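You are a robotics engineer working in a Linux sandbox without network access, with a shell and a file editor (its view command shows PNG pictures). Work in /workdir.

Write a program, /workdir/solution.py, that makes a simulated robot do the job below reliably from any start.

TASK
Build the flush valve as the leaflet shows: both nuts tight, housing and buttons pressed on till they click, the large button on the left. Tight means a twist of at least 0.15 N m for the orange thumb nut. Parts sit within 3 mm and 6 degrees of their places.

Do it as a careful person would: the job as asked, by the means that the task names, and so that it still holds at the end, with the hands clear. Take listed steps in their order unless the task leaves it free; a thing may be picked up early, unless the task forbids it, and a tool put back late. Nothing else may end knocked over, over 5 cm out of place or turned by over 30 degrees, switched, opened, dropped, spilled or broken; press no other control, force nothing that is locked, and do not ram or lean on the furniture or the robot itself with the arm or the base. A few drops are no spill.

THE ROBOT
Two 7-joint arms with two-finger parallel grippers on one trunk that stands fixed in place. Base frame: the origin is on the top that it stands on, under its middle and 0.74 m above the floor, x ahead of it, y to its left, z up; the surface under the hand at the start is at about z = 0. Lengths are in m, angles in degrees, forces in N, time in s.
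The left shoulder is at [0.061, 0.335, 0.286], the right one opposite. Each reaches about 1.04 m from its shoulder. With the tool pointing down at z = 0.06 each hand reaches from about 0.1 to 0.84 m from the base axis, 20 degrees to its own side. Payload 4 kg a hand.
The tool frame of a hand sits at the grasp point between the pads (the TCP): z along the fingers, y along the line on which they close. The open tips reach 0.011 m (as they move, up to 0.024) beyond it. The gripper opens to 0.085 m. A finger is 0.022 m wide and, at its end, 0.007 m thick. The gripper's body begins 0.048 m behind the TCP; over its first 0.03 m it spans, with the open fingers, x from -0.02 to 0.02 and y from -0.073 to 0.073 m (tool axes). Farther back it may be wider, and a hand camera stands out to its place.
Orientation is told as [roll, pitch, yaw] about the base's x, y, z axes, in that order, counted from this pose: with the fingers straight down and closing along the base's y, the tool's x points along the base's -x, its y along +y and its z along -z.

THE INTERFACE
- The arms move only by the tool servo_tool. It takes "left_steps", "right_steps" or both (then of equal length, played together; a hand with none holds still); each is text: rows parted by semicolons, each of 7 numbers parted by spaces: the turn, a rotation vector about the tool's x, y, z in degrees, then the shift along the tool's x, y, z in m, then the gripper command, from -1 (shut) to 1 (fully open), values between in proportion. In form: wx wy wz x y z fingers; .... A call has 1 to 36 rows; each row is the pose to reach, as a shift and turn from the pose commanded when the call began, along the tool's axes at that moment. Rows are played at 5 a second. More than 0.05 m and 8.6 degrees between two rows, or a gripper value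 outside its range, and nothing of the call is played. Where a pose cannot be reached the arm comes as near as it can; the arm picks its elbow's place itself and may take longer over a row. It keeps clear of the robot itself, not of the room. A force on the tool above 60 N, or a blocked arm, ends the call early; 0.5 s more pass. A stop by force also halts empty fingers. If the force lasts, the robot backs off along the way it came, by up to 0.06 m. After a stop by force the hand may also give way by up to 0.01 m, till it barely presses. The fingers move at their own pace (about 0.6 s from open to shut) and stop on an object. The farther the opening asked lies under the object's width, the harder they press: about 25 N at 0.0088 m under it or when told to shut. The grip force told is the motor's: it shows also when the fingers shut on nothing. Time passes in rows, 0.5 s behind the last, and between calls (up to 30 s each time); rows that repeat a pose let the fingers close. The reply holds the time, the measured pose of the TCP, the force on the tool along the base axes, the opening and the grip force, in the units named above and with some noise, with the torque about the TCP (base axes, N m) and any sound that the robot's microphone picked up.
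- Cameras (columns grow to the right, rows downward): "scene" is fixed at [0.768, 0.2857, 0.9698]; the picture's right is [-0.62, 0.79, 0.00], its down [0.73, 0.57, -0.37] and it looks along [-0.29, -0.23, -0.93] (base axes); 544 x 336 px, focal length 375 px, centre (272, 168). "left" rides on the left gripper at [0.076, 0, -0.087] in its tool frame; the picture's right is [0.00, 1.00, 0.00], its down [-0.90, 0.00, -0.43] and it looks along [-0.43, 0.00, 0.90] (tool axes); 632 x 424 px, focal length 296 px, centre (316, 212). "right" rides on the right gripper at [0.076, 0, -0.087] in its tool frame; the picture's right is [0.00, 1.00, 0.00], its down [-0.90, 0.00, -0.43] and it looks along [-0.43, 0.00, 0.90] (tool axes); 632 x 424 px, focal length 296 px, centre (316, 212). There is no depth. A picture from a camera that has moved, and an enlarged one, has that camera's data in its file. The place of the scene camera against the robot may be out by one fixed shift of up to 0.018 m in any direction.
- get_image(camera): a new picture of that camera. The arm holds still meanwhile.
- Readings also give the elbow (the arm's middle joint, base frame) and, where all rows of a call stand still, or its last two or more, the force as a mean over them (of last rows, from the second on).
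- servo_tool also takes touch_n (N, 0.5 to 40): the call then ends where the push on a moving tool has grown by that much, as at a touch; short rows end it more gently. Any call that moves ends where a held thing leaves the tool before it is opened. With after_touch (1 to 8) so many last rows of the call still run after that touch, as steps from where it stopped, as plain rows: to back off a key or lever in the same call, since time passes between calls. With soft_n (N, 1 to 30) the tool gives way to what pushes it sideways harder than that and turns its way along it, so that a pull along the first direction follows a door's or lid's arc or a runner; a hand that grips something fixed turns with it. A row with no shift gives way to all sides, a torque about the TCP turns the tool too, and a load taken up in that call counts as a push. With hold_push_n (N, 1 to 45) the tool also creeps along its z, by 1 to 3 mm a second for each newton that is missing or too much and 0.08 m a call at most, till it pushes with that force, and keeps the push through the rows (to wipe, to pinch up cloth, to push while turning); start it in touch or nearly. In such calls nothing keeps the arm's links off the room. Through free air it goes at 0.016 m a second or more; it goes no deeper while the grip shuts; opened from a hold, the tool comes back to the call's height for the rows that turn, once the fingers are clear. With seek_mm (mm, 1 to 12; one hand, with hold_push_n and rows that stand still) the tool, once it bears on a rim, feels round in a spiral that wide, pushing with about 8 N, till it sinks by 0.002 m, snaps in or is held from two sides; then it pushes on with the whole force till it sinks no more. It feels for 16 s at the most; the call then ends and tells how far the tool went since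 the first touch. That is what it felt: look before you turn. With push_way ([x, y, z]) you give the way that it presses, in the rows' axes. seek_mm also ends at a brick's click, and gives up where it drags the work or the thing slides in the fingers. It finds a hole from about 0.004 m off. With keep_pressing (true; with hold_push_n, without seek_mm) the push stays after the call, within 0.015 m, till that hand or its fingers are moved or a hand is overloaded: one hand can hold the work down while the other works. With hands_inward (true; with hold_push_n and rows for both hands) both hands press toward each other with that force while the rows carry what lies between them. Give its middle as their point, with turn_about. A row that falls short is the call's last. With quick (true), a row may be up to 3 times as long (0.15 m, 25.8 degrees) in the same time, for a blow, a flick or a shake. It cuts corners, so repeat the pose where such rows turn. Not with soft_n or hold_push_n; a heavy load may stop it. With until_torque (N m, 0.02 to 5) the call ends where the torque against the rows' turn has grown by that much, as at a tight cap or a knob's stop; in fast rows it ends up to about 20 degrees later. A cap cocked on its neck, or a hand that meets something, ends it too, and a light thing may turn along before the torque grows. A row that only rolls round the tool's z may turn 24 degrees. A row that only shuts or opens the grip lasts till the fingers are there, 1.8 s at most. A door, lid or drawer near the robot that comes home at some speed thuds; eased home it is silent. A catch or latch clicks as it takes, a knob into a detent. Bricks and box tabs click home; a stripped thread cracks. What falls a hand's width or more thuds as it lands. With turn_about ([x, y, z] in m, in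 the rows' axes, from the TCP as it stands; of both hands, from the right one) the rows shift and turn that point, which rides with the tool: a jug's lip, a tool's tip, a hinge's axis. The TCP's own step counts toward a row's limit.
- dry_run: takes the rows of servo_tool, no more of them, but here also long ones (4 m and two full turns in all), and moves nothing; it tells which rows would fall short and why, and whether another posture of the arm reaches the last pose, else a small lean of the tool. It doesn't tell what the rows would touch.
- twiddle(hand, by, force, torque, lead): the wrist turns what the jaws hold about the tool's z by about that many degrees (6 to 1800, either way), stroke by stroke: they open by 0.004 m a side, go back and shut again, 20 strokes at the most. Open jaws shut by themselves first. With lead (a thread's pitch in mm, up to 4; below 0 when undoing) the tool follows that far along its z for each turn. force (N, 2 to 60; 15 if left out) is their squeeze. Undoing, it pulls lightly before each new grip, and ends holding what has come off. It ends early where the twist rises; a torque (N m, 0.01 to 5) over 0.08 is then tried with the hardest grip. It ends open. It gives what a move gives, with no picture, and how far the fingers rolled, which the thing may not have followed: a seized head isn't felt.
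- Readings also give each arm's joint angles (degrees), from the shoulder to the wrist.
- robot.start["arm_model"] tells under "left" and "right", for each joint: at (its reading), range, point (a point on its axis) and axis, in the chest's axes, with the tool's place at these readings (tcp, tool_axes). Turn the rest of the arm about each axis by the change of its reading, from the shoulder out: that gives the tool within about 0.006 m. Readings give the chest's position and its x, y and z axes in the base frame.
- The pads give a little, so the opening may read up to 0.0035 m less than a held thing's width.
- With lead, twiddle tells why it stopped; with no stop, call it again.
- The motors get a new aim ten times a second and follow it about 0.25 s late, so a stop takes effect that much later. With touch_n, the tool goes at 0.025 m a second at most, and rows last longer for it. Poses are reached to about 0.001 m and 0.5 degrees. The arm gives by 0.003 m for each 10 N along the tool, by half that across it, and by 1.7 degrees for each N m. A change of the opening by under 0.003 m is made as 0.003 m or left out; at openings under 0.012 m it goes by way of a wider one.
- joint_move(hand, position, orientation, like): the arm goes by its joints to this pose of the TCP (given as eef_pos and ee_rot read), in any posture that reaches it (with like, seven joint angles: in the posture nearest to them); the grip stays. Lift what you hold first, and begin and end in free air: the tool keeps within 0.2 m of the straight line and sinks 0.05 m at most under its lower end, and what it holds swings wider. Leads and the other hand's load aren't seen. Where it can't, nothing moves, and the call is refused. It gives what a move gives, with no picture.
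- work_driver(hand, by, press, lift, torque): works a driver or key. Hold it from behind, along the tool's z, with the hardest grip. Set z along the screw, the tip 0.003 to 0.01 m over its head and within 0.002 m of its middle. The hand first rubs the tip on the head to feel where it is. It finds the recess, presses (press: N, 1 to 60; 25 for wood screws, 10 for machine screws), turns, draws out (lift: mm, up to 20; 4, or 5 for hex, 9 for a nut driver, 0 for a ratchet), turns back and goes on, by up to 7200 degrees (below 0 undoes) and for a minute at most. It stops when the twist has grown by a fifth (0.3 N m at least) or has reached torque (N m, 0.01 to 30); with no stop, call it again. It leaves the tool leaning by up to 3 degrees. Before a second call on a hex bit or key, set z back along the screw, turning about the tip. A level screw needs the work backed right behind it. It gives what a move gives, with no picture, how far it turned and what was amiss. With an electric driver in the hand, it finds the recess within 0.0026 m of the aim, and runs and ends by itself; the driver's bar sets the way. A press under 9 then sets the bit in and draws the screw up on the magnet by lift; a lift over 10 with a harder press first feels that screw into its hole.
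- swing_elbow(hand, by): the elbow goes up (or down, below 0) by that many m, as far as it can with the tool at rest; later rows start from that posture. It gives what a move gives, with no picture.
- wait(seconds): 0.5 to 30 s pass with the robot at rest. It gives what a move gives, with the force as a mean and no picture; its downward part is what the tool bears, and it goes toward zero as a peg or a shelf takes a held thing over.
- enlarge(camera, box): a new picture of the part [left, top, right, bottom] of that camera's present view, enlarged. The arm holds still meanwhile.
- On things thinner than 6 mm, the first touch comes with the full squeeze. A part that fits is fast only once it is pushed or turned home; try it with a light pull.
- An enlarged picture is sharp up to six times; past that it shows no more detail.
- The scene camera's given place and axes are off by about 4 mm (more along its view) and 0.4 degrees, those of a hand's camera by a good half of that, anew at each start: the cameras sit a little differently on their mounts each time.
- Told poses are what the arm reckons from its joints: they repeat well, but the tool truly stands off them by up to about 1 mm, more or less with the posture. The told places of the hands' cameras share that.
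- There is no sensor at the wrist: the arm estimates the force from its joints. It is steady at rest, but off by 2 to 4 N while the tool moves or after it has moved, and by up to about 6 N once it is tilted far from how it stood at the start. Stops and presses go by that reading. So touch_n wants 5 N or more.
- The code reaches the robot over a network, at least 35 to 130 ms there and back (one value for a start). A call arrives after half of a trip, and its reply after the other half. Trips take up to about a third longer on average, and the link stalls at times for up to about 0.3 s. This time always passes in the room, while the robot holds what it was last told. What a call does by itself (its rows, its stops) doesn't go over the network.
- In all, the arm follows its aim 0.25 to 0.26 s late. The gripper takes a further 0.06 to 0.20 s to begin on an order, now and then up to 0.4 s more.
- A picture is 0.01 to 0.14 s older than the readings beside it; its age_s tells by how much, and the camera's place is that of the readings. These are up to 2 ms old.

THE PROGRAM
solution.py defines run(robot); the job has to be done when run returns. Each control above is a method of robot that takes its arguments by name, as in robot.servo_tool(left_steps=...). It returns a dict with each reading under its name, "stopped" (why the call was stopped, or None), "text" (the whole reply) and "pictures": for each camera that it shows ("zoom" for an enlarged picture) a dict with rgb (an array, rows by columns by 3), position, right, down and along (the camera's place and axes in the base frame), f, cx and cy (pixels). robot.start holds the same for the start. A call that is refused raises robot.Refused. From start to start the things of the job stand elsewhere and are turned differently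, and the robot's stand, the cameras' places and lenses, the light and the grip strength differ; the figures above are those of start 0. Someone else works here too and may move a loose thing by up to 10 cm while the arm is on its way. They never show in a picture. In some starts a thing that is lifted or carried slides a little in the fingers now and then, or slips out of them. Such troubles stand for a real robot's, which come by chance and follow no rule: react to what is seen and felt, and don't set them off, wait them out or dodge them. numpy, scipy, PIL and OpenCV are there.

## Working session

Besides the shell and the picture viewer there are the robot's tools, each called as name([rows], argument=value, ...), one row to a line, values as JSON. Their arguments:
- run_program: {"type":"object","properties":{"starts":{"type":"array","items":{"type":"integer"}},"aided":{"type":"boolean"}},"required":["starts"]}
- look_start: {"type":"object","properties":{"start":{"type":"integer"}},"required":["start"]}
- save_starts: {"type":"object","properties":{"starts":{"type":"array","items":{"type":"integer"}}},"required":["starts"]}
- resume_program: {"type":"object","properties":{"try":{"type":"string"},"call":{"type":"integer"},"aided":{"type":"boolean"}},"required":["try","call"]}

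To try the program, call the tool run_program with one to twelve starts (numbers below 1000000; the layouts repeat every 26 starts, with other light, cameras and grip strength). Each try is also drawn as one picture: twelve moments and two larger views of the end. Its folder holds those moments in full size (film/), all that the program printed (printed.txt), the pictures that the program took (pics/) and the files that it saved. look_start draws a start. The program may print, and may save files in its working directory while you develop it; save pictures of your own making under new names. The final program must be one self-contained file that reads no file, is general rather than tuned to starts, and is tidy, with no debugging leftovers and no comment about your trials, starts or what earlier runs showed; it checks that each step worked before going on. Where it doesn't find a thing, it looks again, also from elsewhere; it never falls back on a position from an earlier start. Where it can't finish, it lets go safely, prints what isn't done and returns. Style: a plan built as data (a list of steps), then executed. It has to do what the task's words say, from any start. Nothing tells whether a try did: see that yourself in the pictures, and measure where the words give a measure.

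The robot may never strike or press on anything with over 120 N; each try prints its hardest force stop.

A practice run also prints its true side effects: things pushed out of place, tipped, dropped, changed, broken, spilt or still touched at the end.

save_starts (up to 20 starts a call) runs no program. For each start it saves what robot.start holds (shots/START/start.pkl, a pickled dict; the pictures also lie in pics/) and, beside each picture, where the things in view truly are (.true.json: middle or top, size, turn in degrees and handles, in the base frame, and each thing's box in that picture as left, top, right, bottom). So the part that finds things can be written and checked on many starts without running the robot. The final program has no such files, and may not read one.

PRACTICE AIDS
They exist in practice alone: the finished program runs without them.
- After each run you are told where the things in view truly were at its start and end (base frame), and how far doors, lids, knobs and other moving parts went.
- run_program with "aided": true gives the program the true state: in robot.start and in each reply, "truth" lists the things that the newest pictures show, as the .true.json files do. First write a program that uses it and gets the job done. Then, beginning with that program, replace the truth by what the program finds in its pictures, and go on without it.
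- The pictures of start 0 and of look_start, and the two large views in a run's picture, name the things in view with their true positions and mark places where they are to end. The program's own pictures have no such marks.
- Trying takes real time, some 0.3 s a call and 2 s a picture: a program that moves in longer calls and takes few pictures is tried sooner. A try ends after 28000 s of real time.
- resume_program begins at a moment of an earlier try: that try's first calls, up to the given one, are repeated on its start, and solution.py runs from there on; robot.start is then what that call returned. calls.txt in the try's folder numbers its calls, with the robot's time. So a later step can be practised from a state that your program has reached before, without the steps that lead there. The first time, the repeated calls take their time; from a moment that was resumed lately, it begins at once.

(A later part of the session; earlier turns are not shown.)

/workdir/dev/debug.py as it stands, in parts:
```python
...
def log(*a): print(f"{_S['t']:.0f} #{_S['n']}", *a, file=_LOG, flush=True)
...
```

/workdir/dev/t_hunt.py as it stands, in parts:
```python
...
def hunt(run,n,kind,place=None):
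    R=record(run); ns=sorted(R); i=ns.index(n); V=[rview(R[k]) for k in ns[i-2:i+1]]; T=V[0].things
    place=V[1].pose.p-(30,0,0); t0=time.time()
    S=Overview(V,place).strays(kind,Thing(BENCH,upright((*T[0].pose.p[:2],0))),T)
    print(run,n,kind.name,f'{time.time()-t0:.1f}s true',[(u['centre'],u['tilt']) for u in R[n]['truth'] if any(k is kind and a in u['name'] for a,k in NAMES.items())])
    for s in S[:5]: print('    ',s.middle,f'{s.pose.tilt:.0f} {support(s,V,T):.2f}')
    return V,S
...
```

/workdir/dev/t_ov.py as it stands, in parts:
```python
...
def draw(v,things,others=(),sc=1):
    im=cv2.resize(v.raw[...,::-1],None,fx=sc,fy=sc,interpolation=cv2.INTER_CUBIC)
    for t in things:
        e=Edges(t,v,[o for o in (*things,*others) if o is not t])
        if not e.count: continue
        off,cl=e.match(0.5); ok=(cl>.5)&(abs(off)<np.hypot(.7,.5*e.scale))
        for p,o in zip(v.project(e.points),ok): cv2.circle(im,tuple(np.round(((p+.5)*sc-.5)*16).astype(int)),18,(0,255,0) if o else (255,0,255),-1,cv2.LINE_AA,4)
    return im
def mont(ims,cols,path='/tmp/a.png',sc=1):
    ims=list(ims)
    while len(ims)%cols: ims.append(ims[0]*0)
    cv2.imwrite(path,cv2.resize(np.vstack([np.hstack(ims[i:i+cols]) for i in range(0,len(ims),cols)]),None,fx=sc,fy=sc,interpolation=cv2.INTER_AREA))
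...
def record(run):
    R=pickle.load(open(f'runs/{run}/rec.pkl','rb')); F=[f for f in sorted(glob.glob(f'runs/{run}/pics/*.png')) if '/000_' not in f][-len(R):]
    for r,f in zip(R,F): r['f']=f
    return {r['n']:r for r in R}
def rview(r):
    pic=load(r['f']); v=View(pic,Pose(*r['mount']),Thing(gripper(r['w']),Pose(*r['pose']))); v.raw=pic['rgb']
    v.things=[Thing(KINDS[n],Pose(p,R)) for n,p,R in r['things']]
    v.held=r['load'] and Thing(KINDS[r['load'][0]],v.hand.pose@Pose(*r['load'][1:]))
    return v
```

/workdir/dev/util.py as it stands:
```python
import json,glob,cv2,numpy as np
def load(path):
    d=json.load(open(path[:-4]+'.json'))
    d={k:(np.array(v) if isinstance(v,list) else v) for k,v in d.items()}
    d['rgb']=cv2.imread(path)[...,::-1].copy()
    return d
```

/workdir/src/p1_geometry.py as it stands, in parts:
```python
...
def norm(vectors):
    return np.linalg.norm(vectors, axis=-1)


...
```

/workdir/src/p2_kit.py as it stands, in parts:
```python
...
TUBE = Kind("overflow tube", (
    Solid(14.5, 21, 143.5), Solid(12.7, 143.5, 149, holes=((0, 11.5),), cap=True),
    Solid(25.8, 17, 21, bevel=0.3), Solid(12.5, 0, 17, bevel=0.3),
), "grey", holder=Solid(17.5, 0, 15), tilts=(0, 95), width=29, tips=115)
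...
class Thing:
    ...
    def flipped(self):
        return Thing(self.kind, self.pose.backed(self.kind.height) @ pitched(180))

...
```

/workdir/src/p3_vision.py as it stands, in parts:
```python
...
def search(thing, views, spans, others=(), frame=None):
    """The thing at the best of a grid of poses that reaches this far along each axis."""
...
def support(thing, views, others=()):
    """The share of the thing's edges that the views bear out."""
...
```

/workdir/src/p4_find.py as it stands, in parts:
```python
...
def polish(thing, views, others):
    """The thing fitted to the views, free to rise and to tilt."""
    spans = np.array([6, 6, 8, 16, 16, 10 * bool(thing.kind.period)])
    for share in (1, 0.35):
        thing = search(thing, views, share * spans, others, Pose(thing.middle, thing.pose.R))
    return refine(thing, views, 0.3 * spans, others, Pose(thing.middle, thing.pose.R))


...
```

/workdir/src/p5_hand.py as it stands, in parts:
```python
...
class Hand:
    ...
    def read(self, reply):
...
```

```bash
cd /workdir; awk '/DONE button housing/{f=1} f' runs/025_start61/log.txt | cut -c1-200 | grep -v "see " | head -70
```

```text
834 #347 DONE button housing
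834 #347   chose [374.8 292.8  44.3] yaw 180 tilt 0 lean 0 crowd 0.0
844 #354      servo_tool 10 [374.1 292.8  44. ] F [0.6 0.9 1.5]   
845 #356   grip large button yaw -180 [ -0.8  -0.4 -34.1]
846 #358   load large button moved [ 0.7 -0.5 -0.3] 0.1 true [ 0.3 -0.4  0.5] 0 w 24.0
850 #361     seat True 0.89 [459.6  65.6  10. ] 89.99
852 #364   load large button moved [ 1.4 -0.5 -0.6] 0.3 true [-0.1 -0.8  0.7] 0 w 24.0
854 #365   lined yaw -180 [459.9  52.5] off [-0.1  0.5]
855 #366      servo_tool 7 [459.8  52.1 230.2] F [0.  2.6 2.9]   
855 #366   lower large button to 185.0 got 185.5
855 #367      servo_tool 6 [459.8  52.2 230.2] F [0.  2.6 3.2]   
855 #367   lower large button to 185.0 got 185.5
858 #368      servo_tool 16 [459.5  52.1 229.1] F [-4.9  5.7 16.4]  {'heard': 'snap'} 
867 #376   examine large button at [460.   52.6 194.9] tilt 0.1 err [-0.   0.6 -0.1] truetilt 0
867 #376   inspect large button [ 0.1 -0.1 -0.1 -0.1 -0.1 -0. ]
867 #376 DONE large button
867 #376   chose [374.7 351.   44.6] yaw 180 tilt 0 lean 0 crowd 0.0
876 #383      servo_tool 10 [373.8 351.3  43.9] F [-0.3  2.   1.3]   
878 #385   grip small button yaw 180 [  0.3   0.1 -34.2]
879 #387   load small button moved [ 0.5 -0.4 -0.2] 0.1 true [-0.5 -0.7  0.9] 0 w 16.7
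884 #390     seat True 0.93 [459.3  64.6  10. ] 90.00
886 #393   ! regard_load Setback('the small button does not show between the fingers')
886 #393   ! line_up Setback('the small button does not show between the fingers')
886 #393   ! fit Setback('the small button does not show between the fingers')
898 #398      servo_tool 6 [368.9 189.1  43.1] F [-0.2  0.9  2. ] the force on the tool changed   
902 #401 LAID at [368.5 188.6 264.6]
918 #411   examine small button NONE
924 #415   examine small button NONE
930 #419   examine small button NONE
951 #430   examine small button NONE
958 #434   examine small button NONE
963 #438   examine small button NONE
985 #449   examine small button NONE
990 #453   examine small button NONE
995 #457   examine small button NONE
1017 #467   examine small button NONE
1024 #471   examine small button at [446.8 122.   39.9] tilt 105.8 err [ 88.3 -67.5  15.9] truetilt 0
1024 #471 HUNTED small button at [446.8 122.   39.9] tilt 105.8 err [ 88.3 -67.5  15.9] truetilt 0
1024 #472   chose [462.1 129.2  58.5] yaw 184 tilt 27 lean 90 crowd 36.7
1027 #474   ! take_hold Setback('the small button is not where it was')
1027 #474   ! fit Setback('the small button is not where it was')
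1032 #478   examine small button NONE
1032 #478   inspect small button None
1052 #488   examine small button at [179.5  28.  154.3] tilt 154.6 err [-193.4 -163.6  123.4] truetilt 0
1052 #488 HUNTED small button at [179.5  28.  154.3] tilt 154.6 err [-193.4 -163.6  123.4] truetilt 0
1052 #489   chose [187.7  15.3 162.3] yaw 116 tilt 50 lean 132 crowd 0.0
1055 #491   ! take_hold Setback('the small button is not where it was')
1055 #491   ! fit Setback('the small button is not where it was')
1077 #499   ! examine Setback('the right arm did not get where it was sent: ')
1077 #499   ! hunt Setback('the right arm did not get where it was sent: ')
1099 #510   examine small button at [368.6 189.3  10.4] tilt 0.7 err [-0.3  0.3  0.4] truetilt 0
1099 #510 HUNTED small button at [368.7 189.3  10. ] tilt 0.0 err [-0.3  0.3  0. ] truetilt 0
1099 #510   chose [368.7 189.3  44.6] yaw 187 tilt 0 lean 0 crowd 0.0
1109 #517      servo_tool 10 [368.8 189.   44.7] F [-0.8  1.1  2.2]   
1111 #519   grip small button yaw -172 [ -0.1  -0.5 -34.9]
1112 #521   load small button moved [ 0.5 -0.3 -0.4] 0.2 true [0.  0.2 0.7] 0 w 16.7
1117 #524     seat True 0.90 [459.4  65.2  10. ] 90.01
1119 #527   load small button moved [ 0.5 -0.4 -0.5] 0.4 true [-0.4  0.2  1. ] 0 w 16.7
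1120 #528   lined yaw -90 [459.8  81.6] off [-0.1 -0.1]
1121 #529      servo_tool 7 [459.9  81.5 230.7] F [-1.1 -0.9  1.4]   
1121 #529   lower small button to 185.0 got 185.3
1122 #530      servo_tool 6 [459.8  81.6 230.8] F [-1.2 -1.1  0.9]   
1122 #530   lower small button to 185.0 got 185.4
1124 #531      servo_tool 16 [460.   80.8 229.4] F [-4.   2.1 14.4]  {'heard': 'snap'} 
1134 #539   examine small button at [460.3  81.5 195.1] tilt 0.4 err [0.3 0.4 0.1] truetilt 0
1134 #539   inspect small button [-0.1 -0.5  0.1 -0.2 -0.4  0. ]
1134 #539 DONE small button
```

```bash
cd /workdir; for d in runs/01[89]* runs/02[0-6]*; do n=$(grep -c "left the tool" $d/log.txt 2>/dev/null); echo "$d slips=$n $(tail -1 $d/printed.txt | cut -c1-100)"; grep -h "left the tool" $d/log.txt 2>/dev/null | cut -c1-150; done
```

```text
runs/018_start28 slips= 
runs/018_start29 slips= SLIP nut carry 67.7 [ 0.8 -0.3 -1.6] 1 [0.46, -0.035, 0.261] 0.0272 0.0272 None
runs/018_start30 slips= SLIP large chrome carry 72.4 [-0.6  1.3 -1.2] 0 [0.459, 0.065, 0.257] 0.024 0.0235 None
runs/018_start32 slips= SLIP large chrome carry 88.5 [ 0.6 -1.2 -0.9] 0 [0.461, -0.035, 0.256] 0.024 0.024 None
runs/018_start35 slips= AssertionError
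runs/018_start37 slips= SLIP nut back 68.5 [ 0.  -0.9 -0.3] 2 [0.475, 0.1, 0.048] 0.0272 0.0272 None
runs/019_start40 slips= right [ 460.  -258.3  259.2] 90 82.2
runs/019_start41 slips= right [ 460.4 -258.4  260.3] 90 73.1
runs/019_start42 slips= right [ 459.6 -158.4  259. ] 90 82.2
runs/019_start43 slips= right [ 459.8 -259.   259.7] 90 78.8
runs/019_start44 slips= right [ 459.8 -259.2  259.3] 90 79.2
runs/019_start45 slips= right [ 460.5 -158.9  260.4] 90 82.6
runs/019_start46 slips= right [ 460.7 -258.6  259.8] 90 77.1
runs/019_start47 slips= right [ 459.6 -258.4  259.7] 90 73.7
runs/020_start30 slips=0 <run_path>.Setback: the spacer sleeve does not show between the fingers
runs/020_start35 slips=0 AttributeError: 'NoneType' object has no attribute 'outline'
runs/020_start42 slips=0 <run_path>.Setback: the spacer sleeve does not show between the fingers
runs/021_start48 slips=1 Stopped: the overflow tube was not found. Not fitted: overflow tube, large float, guide bridge, spac
125 #73      servo_tool [397.9   4.3 346.8] F [-0.5 -0.8  2.2] the held thing left the tool;  {'heard': 'thud'} 
runs/021_start49 slips=0 Stopped: the right arm did not get where it was sent: stopped in row 7 (right hand): the force on th
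runs/021_start50 slips=1 Stopped: the thumb nut was not found. Not fitted: thumb nut, thumb nut, button housing, large button
337 #239      servo_tool [503.7 240.1 192.1] F [-0.2 -0.2 -0.9] the held thing left the tool;   
runs/021_start51 slips=0 Stopped: the overflow tube could not be fitted. Not fitted: overflow tube, large float, guide bridge
runs/022_start52 slips=0 The valve is built.
runs/022_start53 slips=1 The valve is built.
297 #221      servo_tool [552.2 167.7 163.7] F [-0.7 -2.  -0.3] the held thing left the tool;   
runs/022_start54 slips=0 The valve is built.
runs/022_start55 slips=0 The valve is built.
runs/022_start56 slips=0 The valve is built.
runs/022_start57 slips=0 Stopped: the thumb nut could not be fitted. Not fitted: thumb nut, thumb nut, button housing, large 
runs/022_start58 slips=2 Stopped: the guide bridge could not be fitted. Not fitted: guide bridge, spacer sleeve, spacer sleev
194 #128      servo_tool [ 444.2 -103.   235. ] F [-0.2 -0.9 -0.7] the held thing left the tool;  {'heard': 'thud'} 
276 #199      servo_tool [ 451.5 -139.7   63.3] F [-0.6  0.3 -0.3] the held thing left the tool;   
runs/022_start59 slips=0 The valve is built.
runs/023_start52 slips= 
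runs/024_start57 slips=0 
runs/024_start58 slips=0 
runs/024_start60 slips=0 
runs/024_start61 slips=0 
runs/025_start57 slips=0 Stopped: the thumb nut could not be fitted. Not fitted: thumb nut, button housing, large button, sma
runs/025_start58 slips=0 Stopped: the small button could not be fitted. Not fitted: small button.
runs/025_start60 slips=0 Stopped: the small button could not be fitted. Not fitted: small button.
runs/025_start61 slips=0 The valve is built.
runs/026_start58 slips= 
```

```bash
cd /workdir; cat dev/t_ov.py dev/t_hunt.py; grep -n "DROP\|HUNTED\|examine\|! " runs/027_start60/log.txt | tail -30 | cut -c1-170
```

```text
import sys,glob,pickle,time; sys.path[:0]=['dev','.']
from util import load
for f in ('p1_geometry','p2_kit','p3_vision','p4_find'): exec(open(f'src/{f}.py').read())
np.set_printoptions(precision=2,suppress=True,linewidth=170)
def handpose(pic):
    ax=np.column_stack([pic[k] for k in('right','down','along')]); c,s=0.9023,0.4311
    cam=np.array([[0,1,0],[c,0,s],[s,0,-c]]).T
    R=Rotation.from_matrix(ax@cam.T).as_matrix(); return Pose(np.array(pic['position'])*1000-R@LENS,R)
def mkview(f,mount=Pose(),w=85):
    pic=load(f); v=View(pic,mount,Thing(gripper(w),handpose(pic))); v.raw=pic['rgb']; return v
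def draw(v,things,others=(),sc=1):
    im=cv2.resize(v.raw[...,::-1],None,fx=sc,fy=sc,interpolation=cv2.INTER_CUBIC)
    for t in things:
        e=Edges(t,v,[o for o in (*things,*others) if o is not t])
        if not e.count: continue
        off,cl=e.match(0.5); ok=(cl>.5)&(abs(off)<np.hypot(.7,.5*e.scale))
        for p,o in zip(v.project(e.points),ok): cv2.circle(im,tuple(np.round(((p+.5)*sc-.5)*16).astype(int)),18,(0,255,0) if o else (255,0,255),-1,cv2.LINE_AA,4)
    return im
def mont(ims,cols,path='/tmp/a.png',sc=1):
    ims=list(ims)
    while len(ims)%cols: ims.append(ims[0]*0)
    cv2.imwrite(path,cv2.resize(np.vstack([np.hstack(ims[i:i+cols]) for i in range(0,len(ims),cols)]),None,fx=sc,fy=sc,interpolation=cv2.INTER_AREA))
import json
NAMES={'valve seat':SEAT,'seal':SEAL,'overflow':TUBE,'blue':BLUE_FLOAT,'green':GREEN_FLOAT,'yellow':GUIDE_BRIDGE,'black top':TOP_BRIDGE,'sleeve':SLEEVE,'nut':NUT,'housing':HOUSING,'large chrome':LARGE_BUTTON,'small chrome':SMALL_BUTTON}
def truths(T):
    return [Thing(k,upright((t['centre'][0]*1e3,t['centre'][1]*1e3,t['foot_top_z'][0]*1e3),t['yaw'])) for t in T for n,k in NAMES.items() if n in t['name']]
def survey(s,h):
    F=[f for f in sorted(glob.glob(f'runs/019_start{s}/pics/*.png')) if '/000_' not in f][7*h:7*h+7]
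    return [mkview(f) for f in F],truths(json.load(open(f'runs/019_start{s}/truth.json')))
KINDS={k.name:k for k in NAMES.values()}
KINDS.update({k.name+'/h':Kind('holder',(k.holder,)) for k in list(KINDS.values()) if k.holder})
def record(run):
    R=pickle.load(open(f'runs/{run}/rec.pkl','rb')); F=[f for f in sorted(glob.glob(f'runs/{run}/pics/*.png')) if '/000_' not in f][-len(R):]
    for r,f in zip(R,F): r['f']=f
    return {r['n']:r for r in R}
def rview(r):
    pic=load(r['f']); v=View(pic,Pose(*r['mount']),Thing(gripper(r['w']),Pose(*r['pose']))); v.raw=pic['rgb']
    v.things=[Thing(KINDS[n],Pose(p,R)) for n,p,R in r['things']]
    v.held=r['load'] and Thing(KINDS[r['load'][0]],v.hand.pose@Pose(*r['load'][1:]))
    return v
exec(open('dev/t_ov.py').read())
def hunt(run,n,kind,place=None):
    R=record(run); ns=sorted(R); i=ns.index(n); V=[rview(R[k]) for k in ns[i-2:i+1]]; T=V[0].things
    place=V[1].pose.p-(30,0,0); t0=time.time()
    S=Overview(V,place).strays(kind,Thing(BENCH,upright((*T[0].pose.p[:2],0))),T)
    print(run,n,kind.name,f'{time.time()-t0:.1f}s true',[(u['centre'],u['tilt']) for u in R[n]['truth'] if any(k is kind and a in u['name'] for a,k in NAMES.items())])
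    for s in S[:5]: print('    ',s.middle,f'{s.pose.tilt:.0f} {support(s,V,T):.2f}')
    return V,S
if __name__=='__main__':
    for a in sys.argv[1:]:
        r,n,k=a.split(','); hunt(r,int(n),KINDS[k])
200:368 #208 HUNTED overflow tube at [ 431.2 -234.1   10. ] tilt 0.0 err [ 1.2 -0.1 -0.5] truetilt 0
219:403 #235   examine overflow tube at [460.7 -34.5  39.6] tilt 0.0 err [0.8 0.5 0.1] truetilt 0
248:439 #262   examine large float at [462.1 -34.3  61.2] tilt 0.2 err [1.1 0.7 0.2] truetilt 0
275:475 #289   examine guide bridge at [461.2 -34.3  98. ] tilt 0.3 err [1.2 0.7 0. ] truetilt 0
286:493 #302 DROP spacer sleeve [ 390.6 -181.2  269.1]
287:493 #302   ! line_up Setback('dropped for practice')
288:493 #302   ! fit Setback('dropped for practice')
300:509 #312   examine spacer sleeve at [ 383.2 -181.9   37.9] tilt 107.7 err [1.3 0.6 0.8] truetilt 71
301:509 #312 HUNTED spacer sleeve at [ 383.2 -181.9   37.9] tilt 107.7 err [1.3 0.6 0.8] truetilt 71
309:524 #324   ! fit Setback('the spacer sleeve has to be stood up first')
322:558 #343   examine spacer sleeve at [ 460.9 -239.3   18.4] tilt 89.7 err [1.2 0.7 0.5] truetilt 90
323:558 #343 HUNTED spacer sleeve at [ 460.9 -239.3   18.4] tilt 89.7 err [1.2 0.7 0.5] truetilt 90
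331:575 #355   ! fit Setback('the spacer sleeve has to be stood up first')
345:614 #375   examine spacer sleeve at [ 461.3 -183.2   12.1] tilt 0.2 err [2.2 0.9 2.1] truetilt 0
346:614 #375 HUNTED spacer sleeve at [ 461.2 -183.1   10. ] tilt 0.0 err [2.2 0.9 0. ] truetilt 0
370:647 #402   examine spacer sleeve at [460.9 -90.1 106.7] tilt 0.2 err [ 0.9 -0.2  0.7] truetilt 0
380:666 #414 DROP spacer sleeve [ 375.7 -324.7  234.1]
381:666 #414   ! line_up Setback('dropped for practice')
382:666 #414   ! fit Setback('dropped for practice')
410:710 #438   examine spacer sleeve at [476.8 -10.7  30.3] tilt 102.6 err [  15.4  108.6 -112.2] truetilt 0
411:710 #438 HUNTED spacer sleeve at [476.8 -10.7  30.3] tilt 102.6 err [  15.4  108.6 -112.2] truetilt 0
414:714 #444   ! take_hold Setback('the spacer sleeve is not where it was')
415:714 #444   ! fit Setback('the spacer sleeve is not where it was')
424:724 #449   examine spacer sleeve NONE
437:745 #459   examine spacer sleeve NONE
472:807 #490   examine spacer sleeve NONE
484:824 #500   examine spacer sleeve NONE
495:845 #511   examine spacer sleeve NONE
499:850 #515   examine spacer sleeve NONE
500:850 #515   ! hunt Defeat('the spacer sleeve was not found')
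```

```bash
cd /workdir; sed -n 378,412p runs/027_start60/log.txt | cut -c1-170; cat > /tmp/x.py <<'E'
exec(open('dev/t_hunt.py').read().split("if __name__")[0])
R=record('027_start60'); ns=[n for n in sorted(R) if 414<n<440]; print(ns)
for n in ns: print(n, R[n]['pose'][0], [(u['centre'],u['tilt']) for u in R[n]['truth'] if 'sleeve' in u['name']])
V=[rview(R[n]) for n in ns[:3]]
mont([draw(v,v.things) for v in V],2)
E
python3 /tmp/x.py
```

```text
662 #411   grip spacer sleeve yaw -180 [ -0.9  -0.3 -61. ]
663 #413   load spacer sleeve moved [-0.3 -0.1  0.2] 0.5 true [1.  0.5 0.1] 0 w 18.0
666 #414 DROP spacer sleeve [ 375.7 -324.7  234.1]
666 #414   ! line_up Setback('dropped for practice')
666 #414   ! fit Setback('dropped for practice')
673 #422     see spacer sleeve False 0.25 at [ 408.9 -322.2   10. ] tilt 0.0 err [18.9  1.8 -2. ] truetilt 36
673 #422     see spacer sleeve False 0.23 at [ 384.6 -354.4    8.7] tilt 90.0 err [-35.4 -30.4 -33.3] truetilt 36
673 #422     see spacer sleeve False 0.21 at [330.4 -81.1   8.7] tilt 90.0 err [-129.6  -21.1 -127.3] truetilt 0
673 #422     see spacer sleeve False 0.18 at [ 418.3 -301.7   18.7] tilt 90.0 err [  1.5   8.7 -23.3] truetilt 36
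673 #422     see spacer sleeve False 0.17 at [ 432.2 -354.3    8.7] tilt 90.0 err [ 12.2 -30.3 -33.3] truetilt 36
673 #422     see spacer sleeve False 0.16 at [ 392.7 -337.3    0. ] tilt 0.0 err [  2.7 -13.3 -12. ] truetilt 36
673 #422     see spacer sleeve False 0.16 at [446.3 -83.3 106. ] tilt 0.0 err [-13.7   6.7  -0. ] truetilt 0
673 #422     see spacer sleeve False 0.10 at [ 378.9 -325.8   24. ] tilt 0.0 err [-11.1  -1.8  12. ] truetilt 36
684 #428     see spacer sleeve False 0.26 at [ 408.7 -322.1   10. ] tilt 0.0 err [18.7  1.9 -2. ] truetilt 36
684 #428     see spacer sleeve False 0.29 at [445.2 -46.9 114.7] tilt 90.0 err [-14.3  13.1 -21.3] truetilt 0
684 #428     see spacer sleeve False 0.26 at [426.4  -4.1  57.7] tilt 90.0 err [-29.4  56.1 -78.3] truetilt 0
684 #428     see spacer sleeve False 0.25 at [476.5 -54.9 114.7] tilt 90.0 err [ 15.7   5.1 -21.3] truetilt 0
684 #428     see spacer sleeve False 0.14 at [ 383.  -317.2   10. ] tilt 0.0 err [-7.   6.8 -2. ] truetilt 36
684 #428     see spacer sleeve False 0.11 at [ 538.  -159.2   18. ] tilt 0.0 err [ 78.  -69.2 -88. ] truetilt 0
684 #428     see spacer sleeve False 0.05 at [ 397.2 -106.8   18.7] tilt 90.0 err [ -61.2   13.2 -117.3] truetilt 0
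684 #428     see spacer sleeve False 0.14 at [ 462.  -104.1   23. ] tilt 0.0 err [  2.  -14.1 -83. ] truetilt 0
697 #434     see spacer sleeve True 0.40 at [481.2 -10.1  31.7] tilt 90.0 err [  22.2  109.9 -104.3] truetilt 0
697 #434     see spacer sleeve True 0.38 at [419.2  -3.8  31.7] tilt 90.0 err [ -40.7   56.2 -104.3] truetilt 0
697 #434     see spacer sleeve False 0.29 at [468.4  40.8  31.7] tilt 90.0 err [ -21.6  129.8 -104.3] truetilt 0
697 #434     see spacer sleeve False 0.21 at [407.   92.6  38. ] tilt 0.0 err [-53.  182.6 -68. ] truetilt 0
697 #434     see spacer sleeve False 0.14 at [479.6  97.8  26. ] tilt 0.0 err [ 19.6 187.8 -80. ] truetilt 0
697 #434     see spacer sleeve False 0.14 at [505.6 -49.7  31.7] tilt 90.0 err [  46.7   70.3 -104.3] truetilt 0
697 #434     see spacer sleeve False 0.14 at [479.9 160.6  26. ] tilt 0.0 err [ 19.9 250.6 -80. ] truetilt 0
697 #434     see spacer sleeve False 0.01 at [435.5 -83.8   0. ] tilt 0.0 err [ -24.5    6.2 -106. ] truetilt 0
710 #438     see spacer sleeve False 0.45 at [477.9  -9.4  32.7] tilt 90.5 err [  18.2  110.6 -103.6] truetilt 0
710 #438     see spacer sleeve True 0.56 at [476.8 -10.7  30.3] tilt 102.6 err [  15.4  108.6 -112.2] truetilt 0
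710 #438     see spacer sleeve True 0.52 at [474.   47.8  17.8] tilt 78.0 err [  15.5  108.5 -112. ] truetilt 0
710 #438   examine spacer sleeve at [476.8 -10.7  30.3] tilt 102.6 err [  15.4  108.6 -112.2] truetilt 0
710 #438 HUNTED spacer sleeve at [476.8 -10.7  30.3] tilt 102.6 err [  15.4  108.6 -112.2] truetilt 0
710 #442   chose [471.   29.2  36.8] yaw 96 tilt 56 lean 48 crowd 23.7
[418, 420, 422, 424, 426, 428, 430, 432, 434, 436, 438]
418 [ 409.8 -245.6  299.5] [([0.46, -0.09, 0.136], 0), ([0.39, -0.324, 0.042], 36)]
420 [ 329.8 -324.7  299.8] [([0.46, -0.09, 0.136], 0), ([0.39, -0.324, 0.042], 36)]
422 [ 408.6 -403.7  300.2] [([0.46, -0.09, 0.136], 0), ([0.39, -0.324, 0.042], 36)]
424 [ 443.8 -173.6  300.1] [([0.46, -0.09, 0.136], 0), ([0.39, -0.324, 0.042], 36)]
426 [ 364.7 -254.5  300.8] [([0.46, -0.09, 0.136], 0), ([0.39, -0.324, 0.042], 36)]
428 [ 444.9 -334.6  299.9] [([0.46, -0.09, 0.136], 0), ([0.39, -0.324, 0.042], 36)]
430 [444.8  44.2 299. ] [([0.46, -0.09, 0.136], 0), ([0.39, -0.324, 0.042], 36)]
432 [364.6 -33.8 299.5] [([0.46, -0.09, 0.136], 0), ([0.39, -0.324, 0.042], 36)]
434 [ 444.9 -114.4  299.7] [([0.46, -0.09, 0.136], 0), ([0.39, -0.324, 0.042], 36)]
436 [511.6  35.8 264.8] [([0.46, -0.09, 0.136], 0), ([0.39, -0.324, 0.042], 36)]
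438 [506.6  -3.6 264.1] [([0.46, -0.09, 0.136], 0), ([0.39, -0.324, 0.042], 36)]
```

View /tmp/a.png

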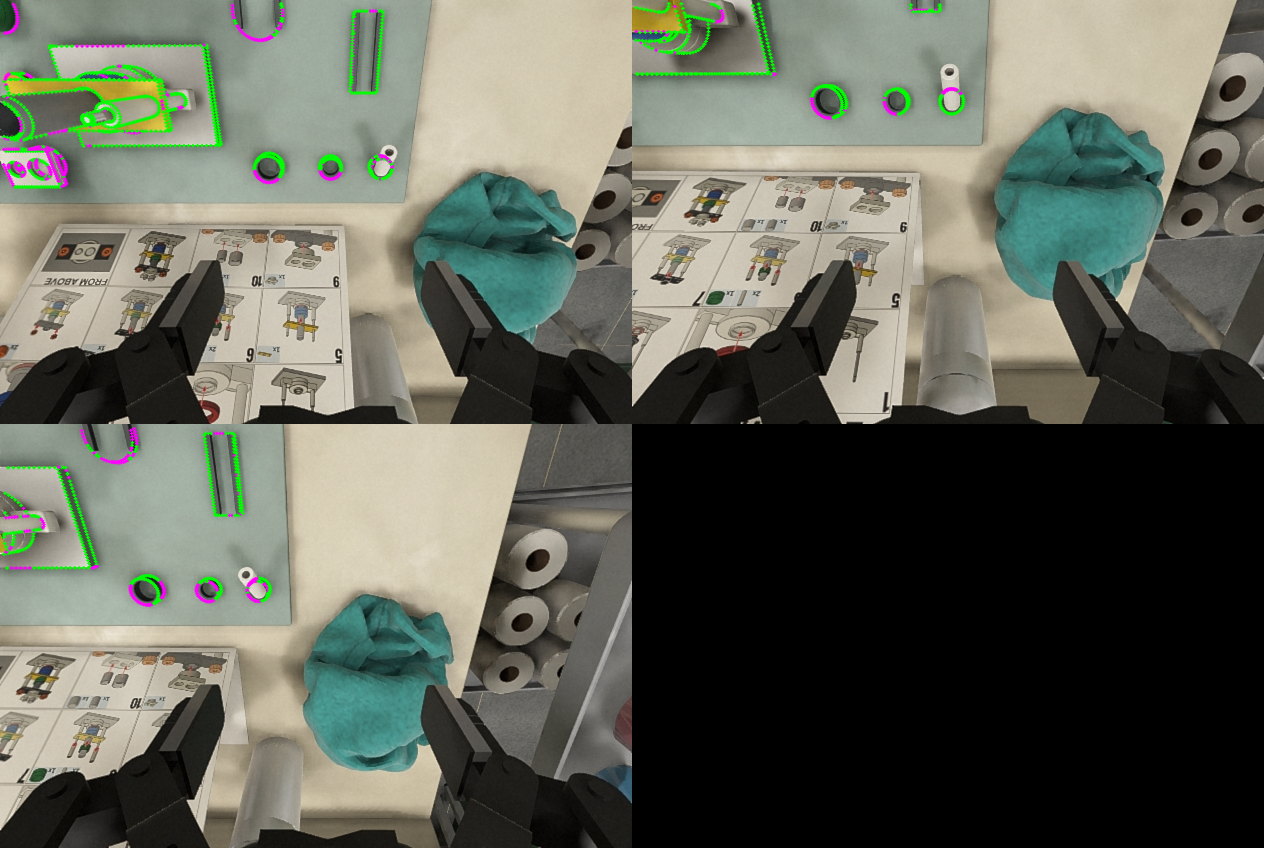

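```bash
cd /workdir; python3 - <<'E'
import re,glob
import numpy as np
for f in sorted(glob.glob('runs/027*/log.txt')):
    L=open(f).read().split('\n')
    for i,l in enumerate(L):
        if 'HUNTED' in l:
            m=re.search(r'HUNTED (.*) at \[(.*?)\] tilt (\S+)(?: err \[(.*?)\] truetilt (\d+))?',l)
            sc=[float(re.search(r'(True|False) (\S+)',x).group(2)) for x in L[i-4:i-1] if ' see ' in x and 'True' in x]
            e=np.linalg.norm([float(x) for x in m.group(4).split()]) if m.group(4) else -1
            print(f[9:16],m.group(1),m.group(3),m.group(5),f'err {e:.1f}',max(sc))
E
```

```text
start57 seal 0.0 0 err 1.2 0.94
start57 overflow tube 0.0 0 err 0.5 0.87
start57 large float 0.0 0 err 0.4 0.92
start57 guide bridge 0.0 0 err 0.6 0.9
start57 guide bridge 0.0 0 err 0.4 0.9
start57 guide bridge 0.0 0 err 0.3 0.9
start57 guide bridge 0.0 0 err 0.6 0.9
start57 guide bridge 0.0 0 err 0.5 0.91
start57 guide bridge 0.0 0 err 0.4 0.9
start57 guide bridge 0.0 0 err 0.3 0.9
start57 guide bridge 0.0 0 err 0.4 0.9
start57 guide bridge 0.0 0 err 0.6 0.9
start58 seal 169.9 11 err 0.7 0.91
start58 large float 0.0 0 err 0.4 0.9
start58 spacer sleeve 89.1 90 err 0.4 0.82
start58 spacer sleeve 89.9 90 err 0.7 0.84
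start58 spacer sleeve 0.0 0 err 0.8 0.86
start60 seal 171.6 170 err 1.6 0.91
start60 overflow tube 100.5 100 err 1.8 0.69
start60 overflow tube 100.6 100 err 1.6 0.68
start60 overflow tube 93.5 93 err 0.9 0.66
start60 overflow tube 0.0 0 err 1.3 0.81
start60 spacer sleeve 107.7 71 err 1.6 0.89
start60 spacer sleeve 89.7 90 err 1.5 0.8
start60 spacer sleeve 0.0 0 err 2.4 0.91
start60 spacer sleeve 102.6 0 err 156.9 0.56
start61 overflow tube 92.0 91 err 1.7 0.66
start61 overflow tube 93.5 92 err 1.8 0.68
start61 overflow tube 93.7 93 err 1.5 0.7
start61 overflow tube 93.8 93 err 0.7 0.66
start61 overflow tube 93.5 93 err 2.4 0.7
start61 overflow tube 94.0 93 err 1.2 0.69
start61 overflow tube 93.9 93 err 1.4 0.67
start61 overflow tube 94.0 93 err 1.1 0.66
start61 overflow tube 94.0 93 err 1.4 0.65
start62 overflow tube 0.0 0 err 0.5 0.79
start62 large float 0.0 0 err 0.2 0.88
start62 spacer sleeve 89.2 90 err 0.7 0.77
start62 spacer sleeve 0.0 180 err 0.6 0.86
start62 small float 0.0 0 err 0.7 0.88
start63 seal 161.1 20 err 0.7 0.93
start63 spacer sleeve 90.6 90 err 0.8 0.86
start63 spacer sleeve 0.0 0 err 1.1 0.93
start63 spacer sleeve 90.9 90 err 0.9 0.84
start63 spacer sleeve 89.3 90 err 1.0 0.89
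start63 spacer sleeve 0.0 180 err 0.5 0.88
start63 small float 0.0 0 err 0.6 0.9
```

```bash
cd /workdir; grep -n "HUNTED" runs/027_start61/log.txt | head -3; cat > /tmp/x.py <<'E'
exec(open('dev/t_hunt.py').read().split("if __name__")[0])
import re
R=record('027_start61'); ns=sorted(R)
l=[x for x in open('runs/027_start61/log.txt') if 'HUNTED' in x][1]; n=int(re.search(r'#(\d+)',l).group(1)); print(l)
i=ns.index(n); V=[rview(R[k]) for k in ns[i-1:i+1]]; T=V[0].things
V3,S=hunt('027_start61',ns[i-2],TUBE)
t=max((polish(g,V,T) for g in (S[0],S[0].flipped())),key=lambda t:support(t,V,T)); print(support(t,V,T))
mont([draw(v,[t],T,sc=1) for v in V]+[v.raw[...,::-1] for v in V],2)
E
python3 /tmp/x.py
```

```text
104:156 #83 HUNTED overflow tube at [281.8  11.4  26.9] tilt 92.0 err [-1.  -1.1 -0.8] truetilt 91
126:209 #112 HUNTED overflow tube at [ 550.3 -158.2   37.2] tilt 93.5 err [-1.1  0.2 -1.4] truetilt 92
148:257 #144 HUNTED overflow tube at [ 552.5 -159.2   37. ] tilt 93.7 err [-1.2  0.2 -0.8] truetilt 93
209 #112 HUNTED overflow tube at [ 550.3 -158.2   37.2] tilt 93.5 err [-1.1  0.2 -1.4] truetilt 92

027_start61 108 overflow tube 11.4s true [([0.551, -0.084, 0.034], 92)]
     [549.25 -84.55  30.71] 95 0.40
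0.6834120376365442
```

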